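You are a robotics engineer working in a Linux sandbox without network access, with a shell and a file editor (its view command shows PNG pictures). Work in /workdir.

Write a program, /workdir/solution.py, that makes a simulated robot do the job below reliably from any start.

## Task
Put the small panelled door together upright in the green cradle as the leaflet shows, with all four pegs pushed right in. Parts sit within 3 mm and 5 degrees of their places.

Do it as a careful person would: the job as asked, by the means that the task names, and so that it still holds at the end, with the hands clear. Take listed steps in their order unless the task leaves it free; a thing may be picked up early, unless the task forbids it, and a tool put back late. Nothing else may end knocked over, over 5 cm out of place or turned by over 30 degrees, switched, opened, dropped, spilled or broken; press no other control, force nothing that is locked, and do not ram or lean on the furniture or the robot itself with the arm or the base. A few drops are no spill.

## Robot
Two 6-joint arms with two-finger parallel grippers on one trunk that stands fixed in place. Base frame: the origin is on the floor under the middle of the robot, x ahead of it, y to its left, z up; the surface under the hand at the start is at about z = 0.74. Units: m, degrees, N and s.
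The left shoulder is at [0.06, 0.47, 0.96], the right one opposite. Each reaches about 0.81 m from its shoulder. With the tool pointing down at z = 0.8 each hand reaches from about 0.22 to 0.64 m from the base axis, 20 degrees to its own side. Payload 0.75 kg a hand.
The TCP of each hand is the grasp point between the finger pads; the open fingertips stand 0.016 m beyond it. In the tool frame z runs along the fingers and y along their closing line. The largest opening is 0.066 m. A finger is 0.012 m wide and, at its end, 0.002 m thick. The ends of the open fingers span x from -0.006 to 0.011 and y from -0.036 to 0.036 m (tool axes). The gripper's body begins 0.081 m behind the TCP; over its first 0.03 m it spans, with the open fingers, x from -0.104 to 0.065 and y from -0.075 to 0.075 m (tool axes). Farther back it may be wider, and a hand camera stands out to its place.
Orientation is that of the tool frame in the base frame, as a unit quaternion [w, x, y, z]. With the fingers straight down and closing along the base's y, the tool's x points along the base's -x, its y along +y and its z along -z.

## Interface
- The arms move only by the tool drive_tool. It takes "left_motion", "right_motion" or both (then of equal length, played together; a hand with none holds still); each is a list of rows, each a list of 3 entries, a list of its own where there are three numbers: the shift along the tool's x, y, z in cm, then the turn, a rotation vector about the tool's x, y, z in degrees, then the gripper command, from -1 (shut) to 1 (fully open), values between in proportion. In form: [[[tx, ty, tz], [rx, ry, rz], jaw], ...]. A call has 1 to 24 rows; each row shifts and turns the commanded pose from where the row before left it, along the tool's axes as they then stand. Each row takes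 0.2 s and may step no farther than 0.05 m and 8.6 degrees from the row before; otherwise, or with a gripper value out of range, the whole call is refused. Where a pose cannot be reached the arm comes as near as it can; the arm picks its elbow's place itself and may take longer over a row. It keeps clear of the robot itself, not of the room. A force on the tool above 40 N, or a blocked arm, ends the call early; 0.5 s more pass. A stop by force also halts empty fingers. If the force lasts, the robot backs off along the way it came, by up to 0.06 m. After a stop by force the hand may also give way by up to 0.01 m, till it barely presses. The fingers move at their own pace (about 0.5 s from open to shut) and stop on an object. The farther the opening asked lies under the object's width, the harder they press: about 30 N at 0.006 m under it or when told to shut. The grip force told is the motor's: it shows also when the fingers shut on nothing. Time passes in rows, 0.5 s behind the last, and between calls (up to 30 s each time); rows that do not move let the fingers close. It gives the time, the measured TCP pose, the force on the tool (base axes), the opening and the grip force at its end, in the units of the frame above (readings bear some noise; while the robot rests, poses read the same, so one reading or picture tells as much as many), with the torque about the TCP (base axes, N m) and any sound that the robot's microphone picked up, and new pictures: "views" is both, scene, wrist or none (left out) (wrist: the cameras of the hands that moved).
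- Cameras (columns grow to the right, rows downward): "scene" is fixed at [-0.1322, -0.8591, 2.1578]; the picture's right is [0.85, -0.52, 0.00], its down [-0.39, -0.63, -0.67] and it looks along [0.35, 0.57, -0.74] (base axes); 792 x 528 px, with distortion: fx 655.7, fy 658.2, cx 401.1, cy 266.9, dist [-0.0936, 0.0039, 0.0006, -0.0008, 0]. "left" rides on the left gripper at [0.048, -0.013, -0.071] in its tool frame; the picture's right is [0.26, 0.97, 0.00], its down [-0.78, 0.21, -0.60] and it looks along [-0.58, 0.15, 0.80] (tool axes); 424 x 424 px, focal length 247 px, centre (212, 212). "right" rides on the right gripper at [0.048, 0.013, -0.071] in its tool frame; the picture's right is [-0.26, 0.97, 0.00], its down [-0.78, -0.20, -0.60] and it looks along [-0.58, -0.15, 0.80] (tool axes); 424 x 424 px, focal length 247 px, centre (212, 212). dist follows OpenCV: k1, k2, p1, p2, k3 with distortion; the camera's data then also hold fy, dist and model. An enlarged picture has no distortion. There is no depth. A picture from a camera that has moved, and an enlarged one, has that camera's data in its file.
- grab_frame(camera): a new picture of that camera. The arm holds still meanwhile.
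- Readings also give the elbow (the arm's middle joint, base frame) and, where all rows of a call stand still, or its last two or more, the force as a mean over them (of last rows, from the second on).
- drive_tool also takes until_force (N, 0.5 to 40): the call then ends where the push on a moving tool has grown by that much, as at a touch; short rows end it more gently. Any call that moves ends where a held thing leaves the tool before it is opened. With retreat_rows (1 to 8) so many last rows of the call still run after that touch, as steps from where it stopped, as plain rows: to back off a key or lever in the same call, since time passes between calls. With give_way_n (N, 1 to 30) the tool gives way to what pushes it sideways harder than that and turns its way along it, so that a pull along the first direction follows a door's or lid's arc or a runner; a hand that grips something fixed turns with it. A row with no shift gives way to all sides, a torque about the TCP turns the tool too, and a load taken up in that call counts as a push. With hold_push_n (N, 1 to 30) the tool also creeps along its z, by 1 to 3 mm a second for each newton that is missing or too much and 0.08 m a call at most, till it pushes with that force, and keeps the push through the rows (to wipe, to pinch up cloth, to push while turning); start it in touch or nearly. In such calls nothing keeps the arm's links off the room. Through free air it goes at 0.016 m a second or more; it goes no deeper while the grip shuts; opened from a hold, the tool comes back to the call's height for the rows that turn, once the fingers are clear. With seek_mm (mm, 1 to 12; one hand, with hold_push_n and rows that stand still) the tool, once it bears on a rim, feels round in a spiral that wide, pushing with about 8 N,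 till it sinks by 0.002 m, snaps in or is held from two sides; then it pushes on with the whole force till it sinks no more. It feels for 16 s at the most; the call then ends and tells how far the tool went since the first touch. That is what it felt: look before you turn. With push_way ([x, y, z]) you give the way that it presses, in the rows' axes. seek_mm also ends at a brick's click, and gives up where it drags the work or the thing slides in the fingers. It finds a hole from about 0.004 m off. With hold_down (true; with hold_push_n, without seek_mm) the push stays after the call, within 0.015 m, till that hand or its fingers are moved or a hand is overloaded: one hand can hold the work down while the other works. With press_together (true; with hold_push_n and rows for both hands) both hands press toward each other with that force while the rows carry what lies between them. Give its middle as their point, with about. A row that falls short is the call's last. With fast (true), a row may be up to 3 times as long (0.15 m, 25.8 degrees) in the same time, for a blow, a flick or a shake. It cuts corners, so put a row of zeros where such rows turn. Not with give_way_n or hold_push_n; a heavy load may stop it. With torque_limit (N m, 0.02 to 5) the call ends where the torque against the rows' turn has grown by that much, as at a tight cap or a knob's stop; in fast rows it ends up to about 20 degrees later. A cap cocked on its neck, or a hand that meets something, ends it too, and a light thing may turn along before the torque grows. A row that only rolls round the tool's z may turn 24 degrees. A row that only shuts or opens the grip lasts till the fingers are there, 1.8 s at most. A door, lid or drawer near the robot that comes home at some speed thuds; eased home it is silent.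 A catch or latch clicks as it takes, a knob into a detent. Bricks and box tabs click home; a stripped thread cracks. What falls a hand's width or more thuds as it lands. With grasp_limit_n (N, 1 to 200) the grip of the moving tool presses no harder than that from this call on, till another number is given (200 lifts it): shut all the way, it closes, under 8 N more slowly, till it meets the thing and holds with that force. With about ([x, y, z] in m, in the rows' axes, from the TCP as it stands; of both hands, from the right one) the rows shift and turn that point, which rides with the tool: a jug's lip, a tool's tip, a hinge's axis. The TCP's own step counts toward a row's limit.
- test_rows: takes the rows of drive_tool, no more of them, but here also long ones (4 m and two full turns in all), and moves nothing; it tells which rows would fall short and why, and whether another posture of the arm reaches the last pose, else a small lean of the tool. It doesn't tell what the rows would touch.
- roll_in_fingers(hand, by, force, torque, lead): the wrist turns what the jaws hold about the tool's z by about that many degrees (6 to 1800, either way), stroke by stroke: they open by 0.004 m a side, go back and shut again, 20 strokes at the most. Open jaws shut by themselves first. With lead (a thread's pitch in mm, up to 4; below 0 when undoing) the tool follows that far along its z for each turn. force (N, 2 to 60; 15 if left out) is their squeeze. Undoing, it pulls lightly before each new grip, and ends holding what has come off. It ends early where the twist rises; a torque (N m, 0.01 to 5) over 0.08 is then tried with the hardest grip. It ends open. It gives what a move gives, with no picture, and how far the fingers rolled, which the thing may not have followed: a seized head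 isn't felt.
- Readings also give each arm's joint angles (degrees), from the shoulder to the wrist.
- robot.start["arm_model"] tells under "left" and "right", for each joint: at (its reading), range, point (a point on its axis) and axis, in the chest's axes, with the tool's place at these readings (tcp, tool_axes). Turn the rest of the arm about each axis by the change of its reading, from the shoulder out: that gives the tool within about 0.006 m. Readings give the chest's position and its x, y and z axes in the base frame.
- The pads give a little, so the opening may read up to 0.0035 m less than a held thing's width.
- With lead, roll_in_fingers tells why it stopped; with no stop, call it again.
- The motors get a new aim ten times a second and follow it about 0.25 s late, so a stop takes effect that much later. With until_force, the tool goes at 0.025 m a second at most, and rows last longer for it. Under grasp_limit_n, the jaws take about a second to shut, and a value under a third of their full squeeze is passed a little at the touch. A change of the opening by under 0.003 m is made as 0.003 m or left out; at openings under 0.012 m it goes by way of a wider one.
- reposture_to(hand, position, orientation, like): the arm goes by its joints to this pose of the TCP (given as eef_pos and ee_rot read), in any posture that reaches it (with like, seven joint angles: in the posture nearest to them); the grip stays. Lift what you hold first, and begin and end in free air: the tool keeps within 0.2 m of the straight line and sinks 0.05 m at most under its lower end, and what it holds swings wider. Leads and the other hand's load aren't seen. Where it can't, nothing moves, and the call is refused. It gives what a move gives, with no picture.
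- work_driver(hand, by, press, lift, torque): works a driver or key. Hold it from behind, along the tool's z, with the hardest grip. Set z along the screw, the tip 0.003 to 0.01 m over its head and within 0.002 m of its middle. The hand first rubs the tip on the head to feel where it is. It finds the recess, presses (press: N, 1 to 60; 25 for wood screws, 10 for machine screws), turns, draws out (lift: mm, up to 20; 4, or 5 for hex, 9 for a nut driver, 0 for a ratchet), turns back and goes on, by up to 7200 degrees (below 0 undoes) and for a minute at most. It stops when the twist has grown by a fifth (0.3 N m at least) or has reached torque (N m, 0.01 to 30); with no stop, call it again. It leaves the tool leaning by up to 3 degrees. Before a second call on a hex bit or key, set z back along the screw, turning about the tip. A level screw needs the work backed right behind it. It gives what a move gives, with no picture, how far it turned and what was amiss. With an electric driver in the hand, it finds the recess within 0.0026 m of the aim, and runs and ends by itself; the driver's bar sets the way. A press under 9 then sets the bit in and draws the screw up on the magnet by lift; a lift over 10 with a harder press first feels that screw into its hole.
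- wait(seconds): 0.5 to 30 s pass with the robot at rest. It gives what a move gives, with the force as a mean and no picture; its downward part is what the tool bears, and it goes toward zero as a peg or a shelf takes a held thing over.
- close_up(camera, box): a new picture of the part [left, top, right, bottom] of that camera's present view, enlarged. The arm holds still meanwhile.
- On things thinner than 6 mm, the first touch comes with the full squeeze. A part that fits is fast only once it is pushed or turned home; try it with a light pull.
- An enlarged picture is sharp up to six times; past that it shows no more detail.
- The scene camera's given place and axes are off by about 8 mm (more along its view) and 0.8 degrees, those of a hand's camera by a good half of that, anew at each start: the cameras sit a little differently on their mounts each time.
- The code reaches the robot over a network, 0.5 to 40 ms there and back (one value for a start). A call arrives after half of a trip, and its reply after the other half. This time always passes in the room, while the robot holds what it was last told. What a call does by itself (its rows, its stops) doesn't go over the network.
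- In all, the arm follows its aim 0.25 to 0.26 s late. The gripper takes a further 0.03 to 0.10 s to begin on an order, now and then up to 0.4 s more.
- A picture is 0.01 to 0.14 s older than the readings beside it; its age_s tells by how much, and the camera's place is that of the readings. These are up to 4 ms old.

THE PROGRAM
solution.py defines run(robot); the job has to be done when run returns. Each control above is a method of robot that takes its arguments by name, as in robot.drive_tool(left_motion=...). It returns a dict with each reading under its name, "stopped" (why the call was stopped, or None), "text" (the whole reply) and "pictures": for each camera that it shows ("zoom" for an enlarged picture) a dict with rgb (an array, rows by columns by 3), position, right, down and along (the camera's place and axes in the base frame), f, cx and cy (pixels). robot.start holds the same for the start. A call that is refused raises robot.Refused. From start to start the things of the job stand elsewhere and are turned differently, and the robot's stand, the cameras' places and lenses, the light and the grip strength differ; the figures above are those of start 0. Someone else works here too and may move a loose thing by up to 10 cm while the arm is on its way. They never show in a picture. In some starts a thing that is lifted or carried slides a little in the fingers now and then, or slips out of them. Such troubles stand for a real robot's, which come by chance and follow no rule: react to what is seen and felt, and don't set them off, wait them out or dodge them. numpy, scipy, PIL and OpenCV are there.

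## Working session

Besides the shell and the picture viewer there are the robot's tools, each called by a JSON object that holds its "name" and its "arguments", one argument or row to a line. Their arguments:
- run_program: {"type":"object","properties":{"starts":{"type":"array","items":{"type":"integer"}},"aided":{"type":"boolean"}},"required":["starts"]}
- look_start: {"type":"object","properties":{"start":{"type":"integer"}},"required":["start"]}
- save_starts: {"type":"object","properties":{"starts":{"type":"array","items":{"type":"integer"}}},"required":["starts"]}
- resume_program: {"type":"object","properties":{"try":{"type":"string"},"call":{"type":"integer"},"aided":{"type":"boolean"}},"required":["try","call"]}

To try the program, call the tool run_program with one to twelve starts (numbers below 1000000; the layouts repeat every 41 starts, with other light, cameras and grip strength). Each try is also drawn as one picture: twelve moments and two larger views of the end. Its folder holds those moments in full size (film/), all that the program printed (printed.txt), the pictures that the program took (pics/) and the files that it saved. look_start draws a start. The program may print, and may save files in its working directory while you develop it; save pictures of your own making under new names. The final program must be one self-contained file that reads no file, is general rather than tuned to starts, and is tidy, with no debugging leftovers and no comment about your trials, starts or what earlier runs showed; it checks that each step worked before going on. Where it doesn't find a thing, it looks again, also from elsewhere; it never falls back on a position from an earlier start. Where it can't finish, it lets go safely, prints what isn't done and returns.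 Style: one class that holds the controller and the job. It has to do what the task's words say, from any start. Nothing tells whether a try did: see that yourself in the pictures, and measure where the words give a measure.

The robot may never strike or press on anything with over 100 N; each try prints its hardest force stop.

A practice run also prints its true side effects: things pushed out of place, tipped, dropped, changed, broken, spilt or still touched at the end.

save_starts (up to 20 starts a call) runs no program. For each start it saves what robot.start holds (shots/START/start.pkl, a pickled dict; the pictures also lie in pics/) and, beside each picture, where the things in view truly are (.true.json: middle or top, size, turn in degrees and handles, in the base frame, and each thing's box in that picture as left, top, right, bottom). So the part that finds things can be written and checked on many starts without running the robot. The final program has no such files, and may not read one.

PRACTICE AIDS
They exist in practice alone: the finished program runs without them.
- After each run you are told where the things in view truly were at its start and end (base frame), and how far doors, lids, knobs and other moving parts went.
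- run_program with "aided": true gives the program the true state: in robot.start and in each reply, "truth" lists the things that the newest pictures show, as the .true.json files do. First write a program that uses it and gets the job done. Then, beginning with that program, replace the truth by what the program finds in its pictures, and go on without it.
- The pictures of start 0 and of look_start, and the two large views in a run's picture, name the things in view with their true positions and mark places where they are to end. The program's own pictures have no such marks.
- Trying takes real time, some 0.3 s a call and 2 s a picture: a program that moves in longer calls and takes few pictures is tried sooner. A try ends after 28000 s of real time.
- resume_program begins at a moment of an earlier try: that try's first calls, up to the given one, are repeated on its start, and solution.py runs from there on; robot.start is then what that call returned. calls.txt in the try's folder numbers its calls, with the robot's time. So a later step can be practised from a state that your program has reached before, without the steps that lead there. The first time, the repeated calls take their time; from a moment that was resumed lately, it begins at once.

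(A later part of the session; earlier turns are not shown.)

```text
[412 t=916 r=1040] look right True q=0.89 n=1 dt=1.5 cam [ 0.29  0.52  0.02  0.04 -0.04  0.  ] weak {} 
        focus 0.91 [ 0.03  0.16  0.04 -0.01 -0.05  0.1 ] sd [0.32 0.33 0.17 0.14 0.17 0.19]
[412 t=916 r=1040]     seen [ -0.53 -13.62  40.14] [-0.68  0.09 -0.19 -0.13  0.26  0.09] F [ 3.5 -6.8 -0.6] w 43.7
[416 t=924 r=1050]     final [-0.08  0.34  0.07 -0.02  0.12  0.08] F [-1.1  0.7 -0.2] w 43.7
[420 t=930 r=1058] look left True q=0.88 n=2 dt=1.6 cam [ 0.04 -0.14 -0.15  0.01 -0.    0.02] weak {} 
        focus 0.79 [ 0.09 -0.48 -0.49 -0.21  0.67  0.74] sd [0.87 0.68 0.81 0.31 2.65 1.04]
[422 t=930 r=1060] look right True q=0.92 n=1 dt=2.2 cam [ 0.16  0.3   0.02  0.01  0.   -0.01] weak {} 
        focus 0.95 [-0.41  0.29 -0.18  0.11 -0.43  0.09] sd [0.56 0.52 0.17 0.24 0.31 0.89]
[422 t=930 r=1060] STEP 7 True 
[423 t=932 r=1061] CHECKPOINT 7
[423 t=932 r=1062] plan panel cost 9.0 lift 7.0 dt=0.8 [('right', np.float64(44.7), array([  3.,   0., 145.]), array([ 0.92,  0.  , -0.38]))] None
[428 t=949 r=1073] look right True q=0.87 n=1 dt=0.7 cam [ 0.17  0.09  0.21  0.03 -0.02  0.03] weak {} 
        focus 0.97 [-0.    0.02  0.02 -0.03 -0.01  0.01] sd [0.17 0.23 0.09 0.11 0.11 0.18]
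[434 t=962 r=1082] take right panel True support 0.9666666666666667 opening 43.7 [-0.22  0.   -0.04  0.   -0.13  0.  ]
  !! 435 drive_tool stopped in row 10 (right hand): the held thing left the tool; the commanded pose is now the measured one ["right joints allow a turn about the tool's z of: [210.0, -130.0]", 'stopped in row 10 (right hand): the held thing left the tool; the commanded pose is now the measured one']
[449 t=997 r=1103] look right False q=0.29 n=3 dt=1.7 cam [-0.14 -0.12 -0.12  0.01 -0.01 -0.  ] weak {} 
        focus 0.97 [0. 0. 0. 0. 0. 0.] sd [2.29 1.79 0.99 0.65 0.82 0.79]
[451 t=997 r=1106] look left True q=0.81 n=2 dt=2.6 cam [-0.14  0.18 -0.22 -0.01  0.06 -0.01] weak {'panel8': 0.19} 
        focus 0.19 [-6.77 -1.57 -0.2  -0.5   2.11 -0.15] sd [0.71 1.26 0.69 0.49 0.41 0.55]
[451 t=997 r=1106] STEP 8 False 
[452 t=1001 r=1107] CHECKPOINT fail

start 7: the program ran to its end; ended at 634 s after 286 calls; force stops 0; side effects: pd muntin is still touched; picture: runs/025_start7/film.png
truly, at the start (base frame, m): wide bottom rail middle [0.42, 0.02, 0.781], turned -90.0 degrees; narrow top rail middle [0.355, 0.02, 0.777], turned -90.0 degrees; oak stile middle [0.56, 0.37, 0.864], turned -90.0 degrees; oak stile middle [0.56, 0.295, 0.864], turned -90.0 degrees; oak muntin middle [0.56, 0.225, 0.832], turned -90.0 degrees; walnut panel middle [0.49, -0.205, 0.833], turned -90.0 degrees; maple panel middle [0.49, -0.295, 0.833], turned -90.0 degrees; maple panel middle [0.57, -0.205, 0.833], turned -90.0 degrees; walnut panel middle [0.57, -0.295, 0.833], turned -90.0 degrees; walnut peg middle [0.43, 0.355, 0.775], turned -90.0 degrees; walnut peg middle [0.43, 0.305, 0.775], turned -90.0 degrees; walnut peg middle [0.43, 0.255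, 0.775], turned -90.0 degrees; walnut peg middle [0.43, 0.205, 0.775], turned -90.0 degrees; door cradle middle [0.52, 0.02, 0.797], turned -90.0 degrees; panelled door kit board middle [0.47, 0.02, 0.767], turned -90.0 degrees
truly, at the end (base frame, m): wide bottom rail middle [0.52, 0.019, 0.818], turned -90.0 degrees; narrow top rail middle [0.354, 0.02, 0.777], turned -91.0 degrees; oak stile middle [0.52, -0.088, 0.901], turned 90.0 degrees; oak stile middle [0.52, 0.126, 0.901], turned -90.0 degrees; oak muntin middle [0.521, 0.021, 0.907], turned -90.0 degrees; walnut panel middle [0.49, -0.205, 0.833], turned -90.0 degrees; maple panel middle [0.49, -0.295, 0.833], turned -90.0 degrees; maple panel middle [0.57, -0.205, 0.833], turned -90.0 degrees; walnut panel middle [0.57, -0.295, 0.833], turned -90.0 degrees; walnut peg middle [0.43, 0.355, 0.775], turned -90.0 degrees; walnut peg middle [0.43, 0.305, 0.775], turned -90.0 degrees; walnut peg middle [0.513, 0.127, 0.817], turned -84.0 degrees; walnut peg middle [0.514, -0.087, 0.817], turned 92.0 degrees; door cradle middle [0.521, 0.02, 0.797], turned -90.0 degrees; panelled door kit board middle [0.47, 0.02, 0.767], turned -90.0 degrees; panelled door leaflet middle [0.766, 0.032, 0.873], turned -92.0 degrees
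ocus 0.73 [ 0.   -0.03  0.02  0.03 -0.08  0.  ] sd [0.16 0.18 0.07 0.37 0.36 0.5 ]
[225 t=509 r=614] take left peg True support 0.7307692307692307 opening 12.5 [ 0.11 -0.   -0.6   0.    0.21  0.  ]
[233 t=529 r=647] look right True q=0.89 n=1 dt=1.7 cam [-0.01 -0.3   0.14  0.01  0.03 -0.03] weak {} 
        focus 0.96 [-0.14  0.26  0.09 -0.01  0.43  0.22] sd [0.36 0.56 0.2  0.41 0.37 0.68]
[236 t=531 r=651] look right True q=0.88 n=1 dt=1.1 cam [-0.07 -0.27  0.13 -0.01  0.03 -0.05] weak {} 
        focus 0.96 [ 0.07 -0.03  0.03 -0.02 -0.06 -0.09] sd [0.32 0.51 0.18 0.33 0.28 0.68]
[237 t=533 r=653]     hover [-2.78  0.24 -0.35  0.03  0.06  0.09] F [-1.   1.2 -1.4] w 12.3
[238 t=536 r=656]     press [ 3.61  0.14  0.18  0.01  0.1  -0.11] F [-3.5  4.4  2. ] w 12.3
[239 t=538 r=658]     press [ 2.6  -0.09 -0.67 -0.05 -0.   -0.08] F [-4.2  4.7  2.5] w 12.3
[242 t=543 r=666]     lowered [-0.86 -0.47 -0.29  0.07  0.07 -0.09] F [-2.   0.8 -0.9] w 12.3
[246 t=549 r=671] look left True q=0.92 n=1 dt=1.1 cam [-0.16  0.03 -0.08 -0.03  0.01  0.02] weak {} 
        focus 0.79 [-0.01 -1.02 -0.16 -0.01 -0.9  -0.85] sd [0.17 0.21 0.4  0.37 0.36 0.  ]
[248 t=549 r=672] look right True q=0.87 n=1 dt=1.2 cam [-0.16 -0.12  0.16 -0.01  0.01 -0.04] weak {} 
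        focus 0.77 [-0.01 -0.05  0.24 -0.01 -0.5  -0.06] sd [0.13 0.17 0.13 0.25 0.27 0.  ]
[248 t=549 r=673] STEP 4 True 
[249 t=551 r=673] CHECKPOINT 4
[249 t=551 r=673] plan muntin cost 3.6 lift 0.0 dt=0.3 [('left', np.int64(30), array([ 8.,  0., 45.]), array([ 0.79,  0.  , -0.61]))] None
[253 t=561 r=679] look left True q=0.93 n=1 dt=0.7 cam [-0.06  0.16  0.05  0.03 -0.04 -0.02] weak {} 
        focus 0.98 [-0.   -0.    0.01 -0.    0.01 -0.03] sd [0.1  0.1  0.06 0.05 0.06 0.12]
[260 t=576 r=688] take left muntin True support 0.9844961240310077 opening 28.8 [-0.59  0.   -0.14  0.   -0.36 -0.  ]
[271 t=613 r=722] look right True q=0.91 n=1 dt=1.8 cam [ 0.97 -0.8   0.74  0.01 -0.1  -0.22] weak {} 
        focus 0.93 [ 1.17  1.5  -0.37  1.19 -0.61  0.09] sd [0.27 0.38 0.19 0.23 0.19 0.16]
[275 t=617 r=729] look right True q=0.91 n=1 dt=1.2 cam [ 0.91 -0.77  0.72  0.   -0.09 -0.22] weak {} 
        focus 0.94 [ 0.13  0.21 -0.08 -0.   -0.03  0.03] sd [0.2  0.29 0.16 0.17 0.13 0.12]
[278 t=623 r=734]     hover [ 0.07  0.08  2.14 -0.27 -0.05  0.16] F [ 1.  -1.3 -0.6] w 28.8
[279 t=625 r=737]     press [ 0.71 -1.01 -1.81 -0.12 -0.18 -0.25] F [ 0.8 -1.2  2. ] w 28.8
[283 t=632 r=746] STEP 5 False 
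[284 t=633 r=747] CHECKPOINT fail

start 8: the program ran to its end; ended at 1479 s after 686 calls; force stops 0; side effects: none; picture: runs/025_start8/film.png
truly, at the start (base frame, m): wide bottom rail middle [0.42, 0.07, 0.781], turned -90.0 degrees; narrow top rail middle [0.355, 0.07, 0.777], turned -90.0 degrees; oak stile middle [0.56, 0.42, 0.864], turned -90.0 degrees; oak stile middle [0.56, 0.345, 0.864], turned -90.0 degrees; oak muntin middle [0.56, 0.275, 0.832], turned -90.0 degrees; walnut panel middle [0.49, -0.155, 0.833], turned -90.0 degrees; maple panel middle [0.49, -0.245, 0.833], turned -90.0 degrees; maple panel middle [0.57, -0.155, 0.833], turned -90.0 degrees; walnut panel middle [0.57, -0.245, 0.833], turned -90.0 degrees; walnut peg middle [0.43, 0.405, 0.775], turned -90.0 degrees; walnut peg middle [0.43, 0.355, 0.775], turned -90.0 degrees; walnut peg middle [0.43, 0.305, 0.775], turned -90.0 degrees; walnut peg middle [0.43, 0.255, 0.775], turned -90.0 degrees; door cradle middle [0.52, 0.07, 0.797], turned -90.0 degrees; panelled door kit board middle [0.47, 0.07, 0.767], turned -90.0 degrees
truly, at the end (base frame, m): wide bottom rail middle [0.52, 0.07, 0.817], turned -90.0 degrees; narrow top rail middle [0.52, 0.07, 0.987], turned -90.0 degrees; oak stile middle [0.52, -0.037, 0.9], turned 90.0 degrees; oak stile middle [0.52, 0.177, 0.9], turned -90.0 degrees; oak muntin middle [0.52, 0.07, 0.904], turned -90.0 degrees; walnut panel middle [0.52, -0.005, 0.904], turned -90.0 degrees; maple panel middle [0.52, 0.04, 0.904], turned -90.0 degrees; maple panel middle [0.52, 0.099, 0.904], turned 90.0 degrees; walnut panel middle [0.52, 0.145, 0.904], turned -90.0 degrees; walnut peg middle [0.511, 0.177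, 0.987], turned 85.0 degrees; walnut peg middle [0.513, -0.037, 0.987], turned -3.0 degrees; walnut peg middle [0.513, 0.177, 0.817], turned -107.0 degrees; walnut peg middle [0.513, -0.037, 0.817], turned 92.0 degrees; oak drawer pull middle [0.405, -0.64, 0.754], turned 87.0 degrees; walnut candle block middle [0.485, -0.65, 0.754], turned 98.0 degrees
9]     hover [-2.72  0.15 -0.47  0.14  0.16 -0.23] F [-1.8  4.1 -0.9] w 12.5
[634 t=1372 r=1642]     press [ 2.69 -0.8  -0.69  0.07 -0.07 -0.11] F [-5.   8.4  1. ] w 12.5
[635 t=1374 r=1646]     press [ 3.49 -0.32 -0.5   0.18 -0.14 -0.05] F [-2.6  5.4  2.1] w 12.5
[637 t=1378 r=1655]     lowered [-0.09 -0.68  0.59 -0.09 -0.04 -0.22] F [-0.4  3.  -0.3] w 12.5
[641 t=1384 r=1660] look left True q=0.84 n=1 dt=1.7 cam [ 0.07 -0.31 -0.1   0.03  0.03 -0.  ] weak {} 
        focus 0.79 [-0.43 -0.87  0.11 -0.01 -0.92 -1.5 ] sd [0.2  0.4  0.57 0.38 0.34 0.  ]
[643 t=1384 r=1663] look right True q=0.79 n=3 dt=2.9 cam [ 0.33 -0.07 -0.   -0.03 -0.05 -0.05] weak {} 
        focus 0.72 [-0.38  0.11  1.2  -0.12 -3.04  0.58] sd [0.32 0.47 0.29 0.34 0.34 0.  ]
[643 t=1384 r=1663] STEP 11 True 
[644 t=1387 r=1665] CHECKPOINT 11
[644 t=1387 r=1667] plan peg cost 2.6 lift 0.0 dt=1.4 [('left', np.int64(14), array([ 0., -0., 24.]), array([ 0., -0., -1.]))] None
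[648 t=1398 r=1675] look left True q=0.92 n=2 dt=0.9 cam [-0.2  -0.75 -0.23  0.04 -0.05 -0.01] weak {} 
        focus 0.64 [ 0.03 -0.08  0.01 -0.01  0.05  0.  ] sd [0.18 0.2  0.08 0.38 0.37 0.5 ]
[652 t=1409 r=1685] take left peg True support 0.6428571428571429 opening 12.5 [ 0.34  0.    0.07 -0.   -0.13  0.  ]
[661 t=1431 r=1710] look right True q=0.85 n=1 dt=1.5 cam [-0.32  0.    0.2  -0.04 -0.04  0.02] weak {} 
        focus 0.96 [-0.04  0.02  0.19  0.01 -0.35 -0.23] sd [0.33 0.4  0.32 0.33 0.32 0.62]
[667 t=1439 r=1719] look right True q=0.86 n=1 dt=1.1 cam [-0.14 -0.01  0.01 -0.04 -0.02  0.02] weak {} 
        focus 0.97 [ 0.01  0.07 -0.2  -0.01 -0.09 -0.09] sd [0.29 0.35 0.27 0.26 0.25 0.61]
[668 t=1442 r=1724]     hover [-1.91 -0.08 -0.05 -0.    0.06  0.06] F [ 0.7 -1.  -2.2] w 12.2
[669 t=1444 r=1727]     press [ 3.27 -0.34  0.71  0.02 -0.24  0.  ] F [-4.2  3.2  1. ] w 12.2
[670 t=1446 r=1732]     press [ 3.99 -0.51  0.06 -0.11 -0.08 -0.03] F [-3.3  4.8  1.4] w 12.2
[672 t=1450 r=1740]     lowered [-0.51 -0.55  0.73  0.02 -0.12 -0.15] F [ 0.2  0.6 -1.5] w 12.2
[676 t=1456 r=1748] look left True q=0.77 n=2 dt=1.9 cam [ 0.39 -0.39  2.13  0.21 -0.4  -0.39] weak {} 
        focus 0.72 [-0.58 -0.65 -0.62  0.   -0.39 -0.99] sd [0.23 0.52 1.21 0.49 0.51 0.  ]
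[678 t=1456 r=1751] look right True q=0.85 n=2 dt=3.0 cam [-0.16  0.11 -0.04 -0.02 -0.01  0.03] weak {} 
        focus 0.72 [-2.18  1.22  2.19 -0.12 -6.85  1.46] sd [0.37 0.47 0.29 0.36 0.33 0.  ]
[678 t=1456 r=1751] STEP 12 True 
[679 t=1460 r=1753] CHECKPOINT 12

start 9: the program ran to its end; ended at 1411 s after 679 calls; force stops 0; side effects: none; picture: runs/025_start9/film.png
truly, at the start (base frame, m): wide bottom rail middle [0.42, 0.02, 0.781], turned -90.0 degrees; narrow top rail middle [0.355, 0.02, 0.777], turned -90.0 degrees; oak stile middle [0.56, 0.37, 0.864], turned -90.0 degrees; oak stile middle [0.56, 0.295, 0.864], turned -90.0 degrees; oak muntin middle [0.56, 0.225, 0.832], turned -90.0 degrees; walnut panel middle [0.49, -0.205, 0.833], turned -90.0 degrees; maple panel middle [0.49, -0.295, 0.833], turned -90.0 degrees; maple panel middle [0.57, -0.205, 0.833], turned -90.0 degrees; walnut panel middle [0.57, -0.295, 0.833], turned -90.0 degrees; walnut peg middle [0.43, 0.355, 0.775], turned -90.0 degrees; walnut peg middle [0.43, 0.305, 0.775], turned -90.0 degrees; walnut peg middle [0.43, 0.255, 0.775], turned -90.0 degrees; walnut peg middle [0.43, 0.205, 0.775], turned -90.0 degrees; door cradle middle [0.52, 0.02, 0.797], turned -90.0 degrees; panelled door kit board middle [0.47, 0.02, 0.767], turned -90.0 degrees
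truly, at the end (base frame, m): wide bottom rail middle [0.521, 0.02, 0.817], turned -90.0 degrees; narrow top rail middle [0.521, 0.02, 0.987], turned -90.0 degrees; oak stile middle [0.52, -0.087, 0.9], turned 90.0 degrees; oak stile middle [0.521, 0.127, 0.9], turned -90.0 degrees; oak muntin middle [0.521, 0.018, 0.904], turned -90.0 degrees; walnut panel middle [0.52, -0.056, 0.904], turned -90.0 degrees; maple panel middle [0.521, -0.011, 0.904], turned -90.0 degrees; maple panel middle [0.521, 0.048, 0.904], turned 90.0 degrees; walnut panel middle [0.521, 0.095, 0.904], turned -90.0 degrees; walnut peg middle [0.514, 0.127, 0.987], turned 84.0 degrees; walnut peg middle [0.513, -0.087, 0.987], turned 13.0 degrees; walnut peg middle [0.514, 0.127, 0.817], turned -95.0 degrees; walnut peg middle [0.513, -0.087, 0.817], turned 92.0 degrees; oak drawer pull middle [0.405, -0.69, 0.754], turned 87.0 degrees
42]     hover [-2.47 -0.15 -0.32  0.05  0.21 -0.01] F [-1.1  1.5 -1.1] w 12.4
[631 t=1313 r=1546]     press [ 3.39 -0.52  0.6   0.29 -0.01 -0.2 ] F [-4.9  8.2  0.5] w 12.4
[632 t=1315 r=1550]     press [ 1.65 -0.97  0.61  0.12 -0.05 -0.3 ] F [-5.2  8.2  1. ] w 12.4
[633 t=1318 r=1555]     lowered [-0.71 -0.89  0.44  0.11 -0.01  0.02] F [ 0.2 -0.9 -0.3] w 12.4
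[637 t=1324 r=1562] look left True q=0.89 n=1 dt=1.7 cam [-0.25 -0.58  0.05  0.09  0.04  0.06] weak {} 
        focus 0.78 [-0.21 -1.6   0.85 -0.01 -2.87 -2.72] sd [0.22 0.38 0.47 0.4  0.34 0.  ]
[639 t=1324 r=1564] look right True q=0.83 n=1 dt=1.9 cam [-0.1  -0.03  0.21 -0.   -0.02  0.02] weak {} 
        focus 0.72 [-0.24  0.01  0.22 -0.02 -0.38  0.03] sd [0.18 0.27 0.23 0.31 0.26 0.  ]
[639 t=1324 r=1565] STEP 11 True 
[640 t=1326 r=1566] CHECKPOINT 11
[640 t=1326 r=1567] plan peg cost 2.5 lift 0.0 dt=1.7 [('left', np.int64(14), array([ 0., -0., 24.]), array([ 0., -0., -1.]))] None
[644 t=1338 r=1577] look left True q=0.92 n=2 dt=1.0 cam [-0.35 -0.53 -0.13  0.06 -0.04 -0.04] weak {} 
        focus 0.68 [ 0.02  0.04 -0.01  0.04  0.08  0.01] sd [0.2  0.21 0.09 0.4  0.4  0.5 ]
[649 t=1350 r=1588] take left peg True support 0.6785714285714286 opening 12.4 [-0.22  0.   -0.76  0.   -0.06 -0.  ]
[657 t=1370 r=1607] look right True q=0.90 n=1 dt=1.1 cam [ 0.06 -0.05 -0.18 -0.02  0.03  0.01] weak {} 
        focus 1.0 [ 0.56  0.12  0.39 -0.   -0.52 -0.39] sd [0.27 0.42 0.31 0.34 0.31 0.61]
[660 t=1372 r=1610] look right True q=0.87 n=1 dt=0.9 cam [ 0.01 -0.1  -0.06 -0.01  0.02  0.02] weak {} 
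        focus 0.99 [-0.06  0.18 -0.16  0.01 -0.07 -0.12] sd [0.24 0.37 0.25 0.27 0.25 0.61]
[663 t=1378 r=1617]     hover [-2.12 -0.37  1.02 -0.15 -0.01 -0.07] F [ 0.8 -1.  -1.6] w 12.4
[664 t=1380 r=1621]     press [ 3.17 -0.67  0.16 -0.14 -0.11 -0.07] F [-4.   4.   1.5] w 12.4
[665 t=1382 r=1625]     press [ 3.4  -0.51 -0.36  0.07 -0.08  0.02] F [-3.6  3.2  0.6] w 12.4
[666 t=1385 r=1631]     lowered [-0.38  0.02 -0.43  0.34 -0.01 -0.04] F [-1.   0.2 -0.6] w 12.4
[670 t=1391 r=1638] look left True q=0.77 n=3 dt=2.6 cam [-0.04 -0.37  0.2   0.06  0.06  0.  ] weak {} 
        focus 0.66 [-0.09 -1.42 -0.19  0.01  0.1  -2.69] sd [0.22 0.39 0.52 0.44 0.39 0.  ]
[672 t=1391 r=1641] look right True q=0.84 n=2 dt=2.8 cam [ 0.79 -0.29  0.14  0.    0.03 -0.06] weak {} 
        focus 0.67 [-0.76  0.46  1.37 -0.15 -3.18  1.55] sd [0.34 0.49 0.29 0.37 0.41 0.  ]
[672 t=1391 r=1641] STEP 12 True 
[673 t=1395 r=1642] CHECKPOINT 12

start 11: the program ran to its end; ended at 440 s after 187 calls; force stops 0; side effects: pd stile1 is still touched; picture: runs/025_start11/film.png
truly, at the start (base frame, m): wide bottom rail middle [0.47, 0.07, 0.781], turned -90.0 degrees; narrow top rail middle [0.405, 0.07, 0.777], turned -90.0 degrees; oak stile middle [0.61, 0.42, 0.864], turned -90.0 degrees; oak stile middle [0.61, 0.345, 0.864], turned -90.0 degrees; oak muntin middle [0.61, 0.275, 0.832], turned -90.0 degrees; walnut panel middle [0.54, -0.155, 0.833], turned -90.0 degrees; maple panel middle [0.54, -0.245, 0.833], turned -90.0 degrees; maple panel middle [0.62, -0.155, 0.833], turned -90.0 degrees; walnut panel middle [0.62, -0.245, 0.833], turned -90.0 degrees; walnut peg middle [0.48, 0.405, 0.775], turned -90.0 degrees; walnut peg middle [0.48, 0.355, 0.775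], turned -90.0 degrees; walnut peg middle [0.48, 0.305, 0.775], turned -90.0 degrees; walnut peg middle [0.48, 0.255, 0.775], turned -90.0 degrees; panelled door kit board middle [0.52, 0.07, 0.767], turned -90.0 degrees; door cradle middle [0.57, 0.07, 0.797], turned -90.0 degrees
truly, at the end (base frame, m): wide bottom rail middle [0.571, 0.069, 0.818], turned -90.0 degrees; narrow top rail middle [0.405, 0.07, 0.777], turned -90.0 degrees; oak stile middle [0.57, -0.038, 0.9], turned 90.0 degrees; oak stile middle [0.572, 0.174, 0.901], turned -90.0 degrees; oak muntin middle [0.61, 0.275, 0.832], turned -90.0 degrees; walnut panel middle [0.54, -0.155, 0.833], turned -90.0 degrees; maple panel middle [0.54, -0.245, 0.833], turned -90.0 degrees; maple panel middle [0.62, -0.155, 0.833], turned -90.0 degrees; walnut panel middle [0.62, -0.245, 0.833], turned -90.0 degrees; walnut peg middle [0.48, 0.405, 0.775], turned -90.0 degrees; walnut peg middle [0.48, 0.355, 0.775], turned -90.0 degrees; walnut peg middle [0.48, 0.305, 0.775], turned -90.0 degrees; walnut peg middle [0.48, 0.255, 0.775], turned -90.0 degrees; door cradle middle [0.571, 0.069, 0.797], turned -90.0 degrees; panelled door kit board middle [0.52, 0.07, 0.767], turned -90.0 degrees; panelled door leaflet middle [0.842, 0.17, 0.873], turned -88.0 degrees
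.39 0.   0.11 0.   0.02 0.  ]
[157 t=367 r=472] look right True q=0.82 n=1 dt=1.8 cam [-0.16 -0.19 -0.14 -0.04  0.13  0.07] weak {'muntin6': 0.45} 
        focus 0.72 [ 0.62  2.24 -0.6   0.79 -0.33  0.33] sd [0.27 0.57 0.2  0.47 0.26 0.19]
[160 t=370 r=478] look right True q=0.79 n=2 dt=2.6 cam [-0.46 -0.2  -0.6  -0.    0.04  0.03] weak {'peg13': 0.54} 
        focus 0.78 [ 0.08 -0.23  0.13 -0.1   0.11 -0.02] sd [0.2  0.42 0.15 0.39 0.22 0.13]
[161 t=373 r=483]     hover [ 0.15  0.45  2.15 -0.12  0.11 -0.11] F [-0.7  0.7 -0.7] w 19.4
[162 t=375 r=487]     press [ 0.04  0.67 -2.71  0.07  0.05 -0.15] F [ 1.4 -0.2  1.5] w 19.4
[163 t=377 r=489]     press [ 0.7   0.1  -5.53 -0.05 -0.    0.22] F [ 2.4 -1.1  0.6] w 19.4
[164 t=382 r=496]     press [ 0.65 -0.49  1.88 -0.5  -0.12  0.22] F [-1.4  1.3  4.9] w 19.4
[165 t=386 r=503]     sweep [ 0.81 -1.44  1.58 -0.58 -0.2   0.15] F [-5.3  2.4  4.7] w 19.4
[166 t=391 r=510]     sweep [ 0.67 -1.54  1.6  -0.58 -0.2   0.  ] F [-4.6  2.   4.5] w 19.4
[167 t=395 r=517]     sweep [ 0.32 -1.67  1.48 -0.59 -0.01  0.1 ] F [-4.3  3.   5.3] w 19.4
[170 t=397 r=523] look right True q=0.84 n=3 dt=3.1 cam [-0.24 -0.26 -0.09 -0.12  0.11  0.1 ] weak {'peg13': 0.46} 
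        focus 0.74 [-0.5   1.37  0.37 -1.04  1.14  0.58] sd [0.27 0.62 0.23 0.57 0.3  0.18]
[171 t=401 r=529]     hover [ 0.25  0.31  2.32 -0.09 -0.01  0.08] F [ 4.6 -1.4 -1.7] w 19.4
[172 t=403 r=532]     press [ 1.6  -0.22  2.33 -0.38 -0.18  0.22] F [-3.5  2.6  5.6] w 19.4
[173 t=407 r=539]     sweep [ 2.2  -0.55  2.05 -0.79 -0.11  0.26] F [0.2 2.4 7.1] w 19.4
[174 t=412 r=545]     sweep [ 2.11 -0.51  2.03 -0.81  0.08  0.2 ] F [0.7 1.  5.7] w 19.4
[175 t=417 r=553]     sweep [ 2.38 -0.27  1.82 -0.72  0.02  0.2 ] F [1.5 0.8 7.3] w 19.4
[178 t=418 r=557] look right True q=0.89 n=1 dt=1.3 cam [-0.39  0.06  0.21 -0.04  0.14  0.04] weak {'peg13': 0.54, 'peg14': 0.54} 
        focus 0.87 [ 0.06  0.13 -0.02  0.13 -0.09 -0.03] sd [0.19 0.43 0.2  0.33 0.18 0.13]
[180 t=422 r=563]     hover [ 0.35  2.27  2.68  0.14 -0.01  0.13] F [-3.6  0.9 -1.5] w 19.4
[181 t=425 r=566]     press [ 1.28  1.8   1.6   0.02 -0.08  0.34] F [-4.   2.9  5.5] w 19.4
[182 t=429 r=571]     sweep [ 2.26  1.01  1.52 -0.38 -0.15  0.31] F [-0.3  3.1  6.4] w 19.4
[183 t=434 r=579]     sweep [ 2.29  0.66  1.52 -0.48 -0.14  0.11] F [-4.9  3.3  6.2] w 19.4
[184 t=438 r=585]     sweep [ 2.6   0.44  1.44 -0.56 -0.11  0.36] F [-2.1  3.3  7. ] w 19.4
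[184 t=438 r=585] STEP 2 False 
[185 t=439 r=586] CHECKPOINT fail

start 12: the program ran to its end; ended at 350 s after 143 calls; force stops 0; side effects: none; picture: runs/025_start12/film.png
truly, at the start (base frame, m): wide bottom rail middle [0.42, 0.02, 0.781], turned -90.0 degrees; narrow top rail middle [0.355, 0.02, 0.777], turned -90.0 degrees; oak stile middle [0.56, 0.37, 0.864], turned -90.0 degrees; oak stile middle [0.56, 0.295, 0.864], turned -90.0 degrees; oak muntin middle [0.56, 0.225, 0.832], turned -90.0 degrees; walnut panel middle [0.49, -0.205, 0.833], turned -90.0 degrees; maple panel middle [0.49, -0.295, 0.833], turned -90.0 degrees; maple panel middle [0.57, -0.205, 0.833], turned -90.0 degrees; walnut panel middle [0.57, -0.295, 0.833], turned -90.0 degrees; walnut peg middle [0.43, 0.355, 0.775], turned -90.0 degrees; walnut peg middle [0.43, 0.305, 0.775], turned -90.0 degrees; walnut peg middle [0.43, 0.255, 0.775], turned -90.0 degrees; walnut peg middle [0.43, 0.205, 0.775], turned -90.0 degrees; door cradle middle [0.52, 0.02, 0.797], turned -90.0 degrees; panelled door kit board middle [0.47, 0.02, 0.767], turned -90.0 degrees
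truly, at the end (base frame, m): wide bottom rail middle [0.521, 0.02, 0.817], turned -90.0 degrees; narrow top rail middle [0.354, 0.02, 0.777], turned -90.0 degrees; oak stile middle [0.521, -0.087, 0.9], turned 90.0 degrees; oak stile middle [0.56, 0.295, 0.864], turned -90.0 degrees; oak muntin middle [0.56, 0.225, 0.832], turned -90.0 degrees; walnut panel middle [0.49, -0.205, 0.833], turned -90.0 degrees; maple panel middle [0.49, -0.295, 0.833], turned -90.0 degrees; maple panel middle [0.57, -0.205, 0.833], turned -90.0 degrees; walnut panel middle [0.57, -0.295, 0.833], turned -90.0 degrees; walnut peg middle [0.43, 0.355, 0.775], turned -90.0 degrees; walnut peg middle [0.43, 0.305, 0.775], turned -90.0 degrees; walnut peg middle [0.43, 0.255, 0.775], turned -90.0 degrees; walnut peg middle [0.43, 0.205, 0.775], turned -90.0 degrees; door cradle middle [0.521, 0.02, 0.797], turned -90.0 degrees; panelled door kit board middle [0.47, 0.02, 0.767], turned -90.0 degrees; panelled door leaflet middle [0.8, -0.012, 0.873], turned -94.0 degrees
e True support 0.8653846153846154 opening 35.1 [ 0.93 -0.    0.58  0.    0.2  -0.  ]
[99 t=258 r=363] look right True q=0.93 n=1 dt=1.9 cam [-0.27 -0.22 -0.17  0.01 -0.09  0.01] weak {'peg13': 0.45, 'peg14': 0.55} 
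        focus 0.96 [-0.42  0.55  0.18  0.32 -0.02 -0.1 ] sd [0.6  0.29 0.71 0.15 0.31 0.53]
[103 t=268 r=380] take right stile True support 0.9629629629629629 opening 35.1 [ 0.09 -0.    0.36 -0.    0.09  0.  ]
[115 t=303 r=421] look left True q=0.81 n=1 dt=2.2 cam [ 0.27 -0.07 -0.2   0.05  0.02 -0.01] weak {} 
        focus 0.79 [-1.16 -1.18  0.38 -0.84  0.31 -0.03] sd [0.19 0.41 0.19 0.32 0.16 0.13]
[118 t=306 r=427] look left True q=0.84 n=1 dt=2.0 cam [-0.05  0.15 -0.17 -0.06  0.02 -0.01] weak {} 
        focus 0.8 [-0.08 -0.17 -0.39 -0.08  0.   -0.04] sd [0.15 0.32 0.15 0.24 0.12 0.1 ]
[121 t=311 r=433]     hover [-0.05  0.04  1.78 -0.02  0.    0.01] F [-0.4  0.5 -1.3] w 35.1
[122 t=313 r=435]     press [ 0.34 -1.06 -2.55 -0.33 -0.12 -0.1 ] F [-1.7 -2.   2.1] w 35.1
[123 t=315 r=438]     press [ 0.11 -0.68 -3.69 -0.1   0.02 -0.03] F [1.2 1.2 1.5] w 35.1
[124 t=320 r=445]     press [ 0.62 -0.95 -3.02 -0.3   0.07 -0.22] F [-1.2 -4.5  1.8] w 35.1
[127 t=326 r=454]     lowered [ 1.24 -0.07  1.46  0.2  -0.17  0.03] F [-1.1 -0.7  1.5] w 35.1
[129 t=326 r=457] look left True q=0.76 n=3 dt=2.9 cam [-0.15  0.05  0.24  0.06 -0.08  0.07] weak {} 
        focus 0.67 [-0.17 -0.2  -0.17 -0.01  0.04  0.  ] sd [0.18 0.36 0.23 0.23 0.12 0.1 ]
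[133 t=334 r=467] look right True q=0.93 n=1 dt=1.6 cam [ 0.16 -0.27  0.1   0.06  0.01 -0.02] weak {} 
        focus 0.9 [-0.16  0.33  0.02 -0.03  0.07 -0.32] sd [0.2  0.18 0.07 0.08 0.2  0.27]
[135 t=334 r=470] look left True q=0.80 n=3 dt=3.1 cam [-0.08 -0.08  0.36  0.05 -0.03  0.13] weak {} 
        focus 0.77 [ 0.35 -1.2  -1.66  1.3   0.63  0.17] sd [0.18 0.42 0.28 0.29 0.16 0.16]
[135 t=334 r=471] STEP 1 True 
[136 t=336 r=472] CHECKPOINT 1
[136 t=336 r=472] plan stile cost 3.6 lift 0.0 dt=0.3 [('left', np.float64(20.0), array([ 0.,  0., 75.]), array([ 0.  , -0.71, -0.71]))] None
[140 t=347 r=482] look left True q=0.56 n=3 dt=1.8 cam [-0.08 -0.5   0.12 -0.12  0.02 -0.12] weak {'bottom rail2': 0.5, 'stile4': 0.43, 'stile5': 0.5, 'muntin6': 0.36, 'panel8': 0.0, 'peg14': 0.42} 
        focus 0.5 [-0.04  0.02  0.02 -0.01  0.03  0.16] sd [0.11 0.16 0.08 0.07 0.05 0.14]
[140 t=347 r=482] take left stile False support 0.49514563106796117 opening 65.9 False
[140 t=347 r=482] STEP 2 False 
[141 t=349 r=483] CHECKPOINT fail

start 13: the program ran to its end; ended at 1327 s after 632 calls; force stops 0; side effects: none; picture: runs/025_start13/film.png
truly, at the start (base frame, m): wide bottom rail middle [0.42, 0.02, 0.781], turned -90.0 degrees; narrow top rail middle [0.355, 0.02, 0.777], turned -90.0 degrees; oak stile middle [0.56, 0.37, 0.864], turned -90.0 degrees; oak stile middle [0.56, 0.295, 0.864], turned -90.0 degrees; oak muntin middle [0.56, 0.225, 0.832], turned -90.0 degrees; walnut panel middle [0.49, -0.205, 0.833], turned -90.0 degrees; maple panel middle [0.49, -0.295, 0.833], turned -90.0 degrees; maple panel middle [0.57, -0.205, 0.833], turned -90.0 degrees; walnut panel middle [0.57, -0.295, 0.833], turned -90.0 degrees; walnut peg middle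 [0.43, 0.355, 0.775], turned -90.0 degrees; walnut peg middle [0.43, 0.305, 0.775], turned -90.0 degrees; walnut peg middle [0.43, 0.255, 0.775], turned -90.0 degrees; walnut peg middle [0.43, 0.205, 0.775], turned -90.0 degrees; panelled door kit board middle [0.47, 0.02, 0.767], turned -90.0 degrees; door cradle middle [0.52, 0.02, 0.797], turned -90.0 degrees
truly, at the end (base frame, m): wide bottom rail middle [0.521, 0.019, 0.817], turned -90.0 degrees; narrow top rail middle [0.521, 0.02, 0.987], turned -90.0 degrees; oak stile middle [0.521, -0.088, 0.9], turned 90.0 degrees; oak stile middle [0.521, 0.126, 0.9], turned -90.0 degrees; oak muntin middle [0.521, 0.019, 0.904], turned -89.0 degrees; walnut panel middle [0.521, -0.055, 0.904], turned -90.0 degrees; maple panel middle [0.521, -0.01, 0.904], turned -90.0 degrees; maple panel middle [0.521, 0.049, 0.904], turned 90.0 degrees; walnut panel middle [0.521, 0.094, 0.904], turned -90.0 degrees; walnut peg middle [0.43, 0.355, 0.775], turned -90.0 degrees; walnut peg middle [0.43, 0.305, 0.775], turned -90.0 degrees; walnut peg middle [0.513, 0.127, 0.817], turned -86.0 degrees; door cradle middle [0.521, 0.02, 0.797], turned -90.0 degrees; panelled door kit board middle [0.47, 0.02, 0.767], turned -90.0 degrees; panelled door leaflet middle [0.783, -0.061, 0.873], turned -91.0 degrees
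      focus 0.92 [-0.05 -0.1   0.01 -0.1  -0.09  0.05] sd [0.17 0.26 0.12 0.03 0.07 0.04]
[599 t=1280 r=1458]     hover [-0.17  0.    4.44 -0.22 -0.03 -0.07] F [ 7.8 -5.2  1.5] w 19.4
[600 t=1283 r=1462]     press [ 0.23  0.14 -3.34 -0.09 -0.03  0.09] F [ 7.2 -5.   1.1] w 19.4
[602 t=1289 r=1471]     level [ 0.33 -0.36 -0.53 -0.15  0.1   0.16] F [ 2.5 -1.7 -2.4] w 19.4
[604 t=1289 r=1474] look left True q=0.94 n=2 dt=2.0 cam [ 0.71  0.43  1.24  0.17 -0.09 -0.04] weak {} 
        focus 0.96 [-0.28 -0.02  0.05  0.01  0.1  -0.11] sd [0.32 0.42 0.34 0.09 0.09 0.07]
[607 t=1289 r=1477] look right True q=0.86 n=1 dt=3.4 cam [-0.31  0.23  0.02 -0.   -0.    0.12] weak {} 
        focus 0.87 [ 0.07  0.17 -0.59  0.16 -0.1   0.02] sd [0.2  0.29 0.14 0.04 0.07 0.04]
[609 t=1294 r=1483]     hover [-0.49  0.3   1.68  0.29  0.12 -0.04] F [-3.8  1.7 -3.2] w 19.4
[610 t=1296 r=1487]     press [ 0.11 -0.29  1.38  0.07 -0.24 -0.08] F [ 4.5 -3.4  0.9] w 19.4
[611 t=1300 r=1497]     sweep [-0.6  -0.14 -4.57  0.03 -0.01  0.13] F [ 5.7 -3.2  1.6] w 19.4
[612 t=1302 r=1501]     lowered [-0.77 -0.18  0.43 -0.09 -0.06  0.11] F [-0.8  0.9 -0.7] w 19.4
[614 t=1302 r=1503] look left True q=0.84 n=1 dt=1.3 cam [-0.19 -0.03  0.07 -0.01  0.03  0.03] weak {} 
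        focus 0.85 [-0.   -0.01  0.05  0.   -0.03  0.02] sd [0.18 0.3  0.16 0.05 0.07 0.04]
[617 t=1302 r=1505] look right True q=0.84 n=1 dt=2.2 cam [-0.12 -0.04 -0.19 -0.01 -0.05  0.13] weak {} 
        focus 0.8 [-0.11 -0.06  0.16 -0.05  0.01  0.02] sd [0.15 0.24 0.12 0.04 0.06 0.03]
[621 t=1309 r=1511] look left True q=0.84 n=1 dt=1.1 cam [-0.05 -0.04  0.17  0.03  0.02  0.  ] weak {} 
        focus 0.71 [ 0.31  0.03  0.21  0.01  0.07 -0.31] sd [0.29 1.01 0.38 0.14 0.15 0.09]
[623 t=1309 r=1513] look right True q=0.80 n=2 dt=2.0 cam [-0.4   0.05 -0.02 -0.03 -0.01  0.03] weak {} 
        focus 0.73 [-0.26 -0.35 -0.12 -0.16  0.01  0.14] sd [0.2  0.4  0.16 0.09 0.11 0.06]
[623 t=1309 r=1513] STEP 10 True 
[624 t=1312 r=1515] CHECKPOINT 10
[624 t=1312 r=1517] plan peg cost 2.9 lift 0.0 dt=1.4 [('left', np.int64(14), array([ 0.,  0., 24.]), array([ 0.24, -0.1 , -0.97]))] None
[629 t=1324 r=1526] look left True q=0.86 n=2 dt=0.9 cam [ 0.22 -0.26  0.32 -0.03  0.05 -0.07] weak {'peg12': 0.48} 
        focus 0.48 [-0.01 -0.04  0.01 -0.02  0.05 -0.  ] sd [0.17 0.19 0.08 0.37 0.36 0.5 ]
[629 t=1324 r=1526] take left peg False support 0.4827586206896552 opening 65.9 False
[629 t=1324 r=1526] STEP 11 False 
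[630 t=1326 r=1526] CHECKPOINT fail

start 14: the program ran to its end; ended at 162 s after 58 calls; force stops 0; side effects: none; picture: runs/025_start14/film.png
truly, at the start (base frame, m): wide bottom rail middle [0.37, 0.02, 0.781], turned -90.0 degrees; narrow top rail middle [0.305, 0.02, 0.777], turned -90.0 degrees; oak stile middle [0.51, 0.37, 0.864], turned -90.0 degrees; oak stile middle [0.51, 0.295, 0.864], turned -90.0 degrees; oak muntin middle [0.51, 0.225, 0.832], turned -90.0 degrees; walnut panel middle [0.44, -0.205, 0.833], turned -90.0 degrees; maple panel middle [0.44, -0.295, 0.833], turned -90.0 degrees; maple panel middle [0.52, -0.205, 0.833], turned -90.0 degrees; walnut panel middle [0.52, -0.295, 0.833], turned -90.0 degrees; walnut peg middle [0.38, 0.355, 0.775], turned -90.0 degrees; walnut peg middle [0.38, 0.305, 0.775], turned -90.0 degrees; walnut peg middle [0.38, 0.255, 0.775], turned -90.0 degrees; walnut peg middle [0.38, 0.205, 0.775], turned -90.0 degrees; door cradle middle [0.47, 0.02, 0.797], turned -90.0 degrees; panelled door kit board middle [0.42, 0.02, 0.767], turned -90.0 degrees; panelled door leaflet middle [0.721, 0.023, 0.873], turned -86.0 degrees
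truly, at the end (base frame, m): wide bottom rail middle [0.359, 0.018, 0.781], turned -90.0 degrees; narrow top rail middle [0.305, 0.02, 0.777], turned -90.0 degrees; oak stile middle [0.51, 0.37, 0.864], turned -90.0 degrees; oak stile middle [0.51, 0.295, 0.864], turned -90.0 degrees; oak muntin middle [0.51, 0.225, 0.832], turned -90.0 degrees; walnut panel middle [0.44, -0.205, 0.833], turned -90.0 degrees; maple panel middle [0.44, -0.295, 0.833], turned -90.0 degrees; maple panel middle [0.52, -0.205, 0.833], turned -90.0 degrees; walnut panel middle [0.52, -0.295, 0.833], turned -90.0 degrees; walnut peg middle [0.38, 0.355, 0.775], turned -90.0 degrees; walnut peg middle [0.38, 0.305, 0.775], turned -90.0 degrees; walnut peg middle [0.38, 0.255, 0.775], turned -90.0 degrees; panelled door kit board middle [0.42, 0.02, 0.767], turned -90.0 degrees; door cradle middle [0.47, 0.02, 0.797], turned -90.0 degrees; panelled door leaflet middle [0.721, 0.023, 0.873], turned -86.0 degrees; oak drawer pull middle [0.355, -0.69, 0.754], turned 87.0 degrees
07 -0.09] weak {}
[14 t=38 r=52] look left True q=0.95 n=1 dt=14.5 cam [ 0.81 -1.03  0.3  -0.29 -0.01  0.11] weak {}
[16 t=46 r=64] look left True q=0.92 n=1 dt=5.8 cam [ 0.11  0.58  0.68 -0.01  0.15  0.04] weak {}
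[19 t=57 r=80] look left True q=0.87 n=1 dt=6.3 cam [-0.74  0.15  0.24  0.03  0.09  0.07] weak {'panel8': 0.37, 'panel9': 0.54}
[21 t=65 r=87] look left True q=0.94 n=1 dt=2.4 cam [ 0.3   0.09  0.17  0.05 -0.04 -0.03] weak {}
[23 t=71 r=93] survey True [-6.55  0.95  0.52  0.1   0.38  0.01  0.04 -0.24 -0.06 -0.47 -0.05  0.83 -0.52 -0.46  6.73  0.   -0.19 -0.13]
[25 t=76 r=101] look right True q=0.86 n=1 dt=4.2 cam [ 0.85 -9.2  -3.95  0.56 -0.28 -0.26] weak {}
[27 t=82 r=116] look right True q=0.84 n=1 dt=11.1 cam [ 4.46 -1.17  2.21 -0.49  0.07  0.09] weak {'panel10': 0.42}
[29 t=89 r=126] look right True q=0.79 n=2 dt=5.5 cam [-0.98  0.15  0.26  0.17 -0.12  0.12] weak {'panel7': 0.54}
[31 t=96 r=137] look right True q=0.87 n=1 dt=6.2 cam [ 1.07 -1.33 -0.34 -0.23 -0.33 -0.05] weak {}
[33 t=101 r=148] look right True q=0.96 n=1 dt=7.2 cam [-0.65 -0.29 -0.18 -0.09  0.1   0.03] weak {}
[37 t=116 r=164] look right True q=0.81 n=1 dt=4.6 cam [ 0.29  0.11 -0.33  0.02 -0.13 -0.11] weak {'stile4': 0.48}
[40 t=124 r=174] look right True q=0.88 n=1 dt=1.1 cam [ 0.06 -0.37 -0.31  0.02  0.01  0.01] weak {'panel9': 0.42}
[43 t=133 r=184] survey True [-6.23  0.23  0.41 -0.11  0.09 -0.   -0.03 -0.07 -0.05 -0.37  0.8   0.11  0.06 -4.92  0.88  0.04  0.19  0.14]
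[43 t=133 r=184] 
[44 t=134 r=185] CHECKPOINT survey
[44 t=134 r=186] plan bottom rail cost 4.3 lift 4.0 dt=0.9 [('left', np.int64(20), array([ 0., 15., 39.]), array([ 0.  , -0.26, -0.97]))] None
[46 t=140 r=197] look left True q=0.87 n=2 dt=4.9 cam [-0.   -0.14 -0.5  -0.06 -0.01  0.01] weak {'panel8': 0.36} 
        focus 0.86 [-0.53 -0.5  -0.26  0.15  0.75 -0.07] sd [0.61 1.26 0.67 0.5  0.8  0.08]
[53 t=156 r=211] take left bottom rail True support 0.8564593301435407 opening 19.3 [-0.36  0.   -0.73  0.   -0.12  0.  ]
  !! 55 drive_tool stopped in row 5 (left hand): the held thing left the tool; the commanded pose is now the measured one ["left joints allow a turn about the tool's z of: [130.0, -210.0]", 'stopped in row 5 (left hand): the held thing left the tool; the commanded pose is now the measured one']
[55 t=160 r=216] MOVE FAILED left (array([-43.54,  46.33,  49.68, -10.53,  73.97,  47.99]),) [-53.57  33.26  75.35 -10.44  61.03  41.18]
[55 t=160 r=216] STEP 0 False 
[56 t=161 r=217] CHECKPOINT fail

start 15: the program ran to its end; ended at 457 s after 200 calls; force stops 1, the hardest at 40 N; side effects: none; picture: runs/025_start15/film.png
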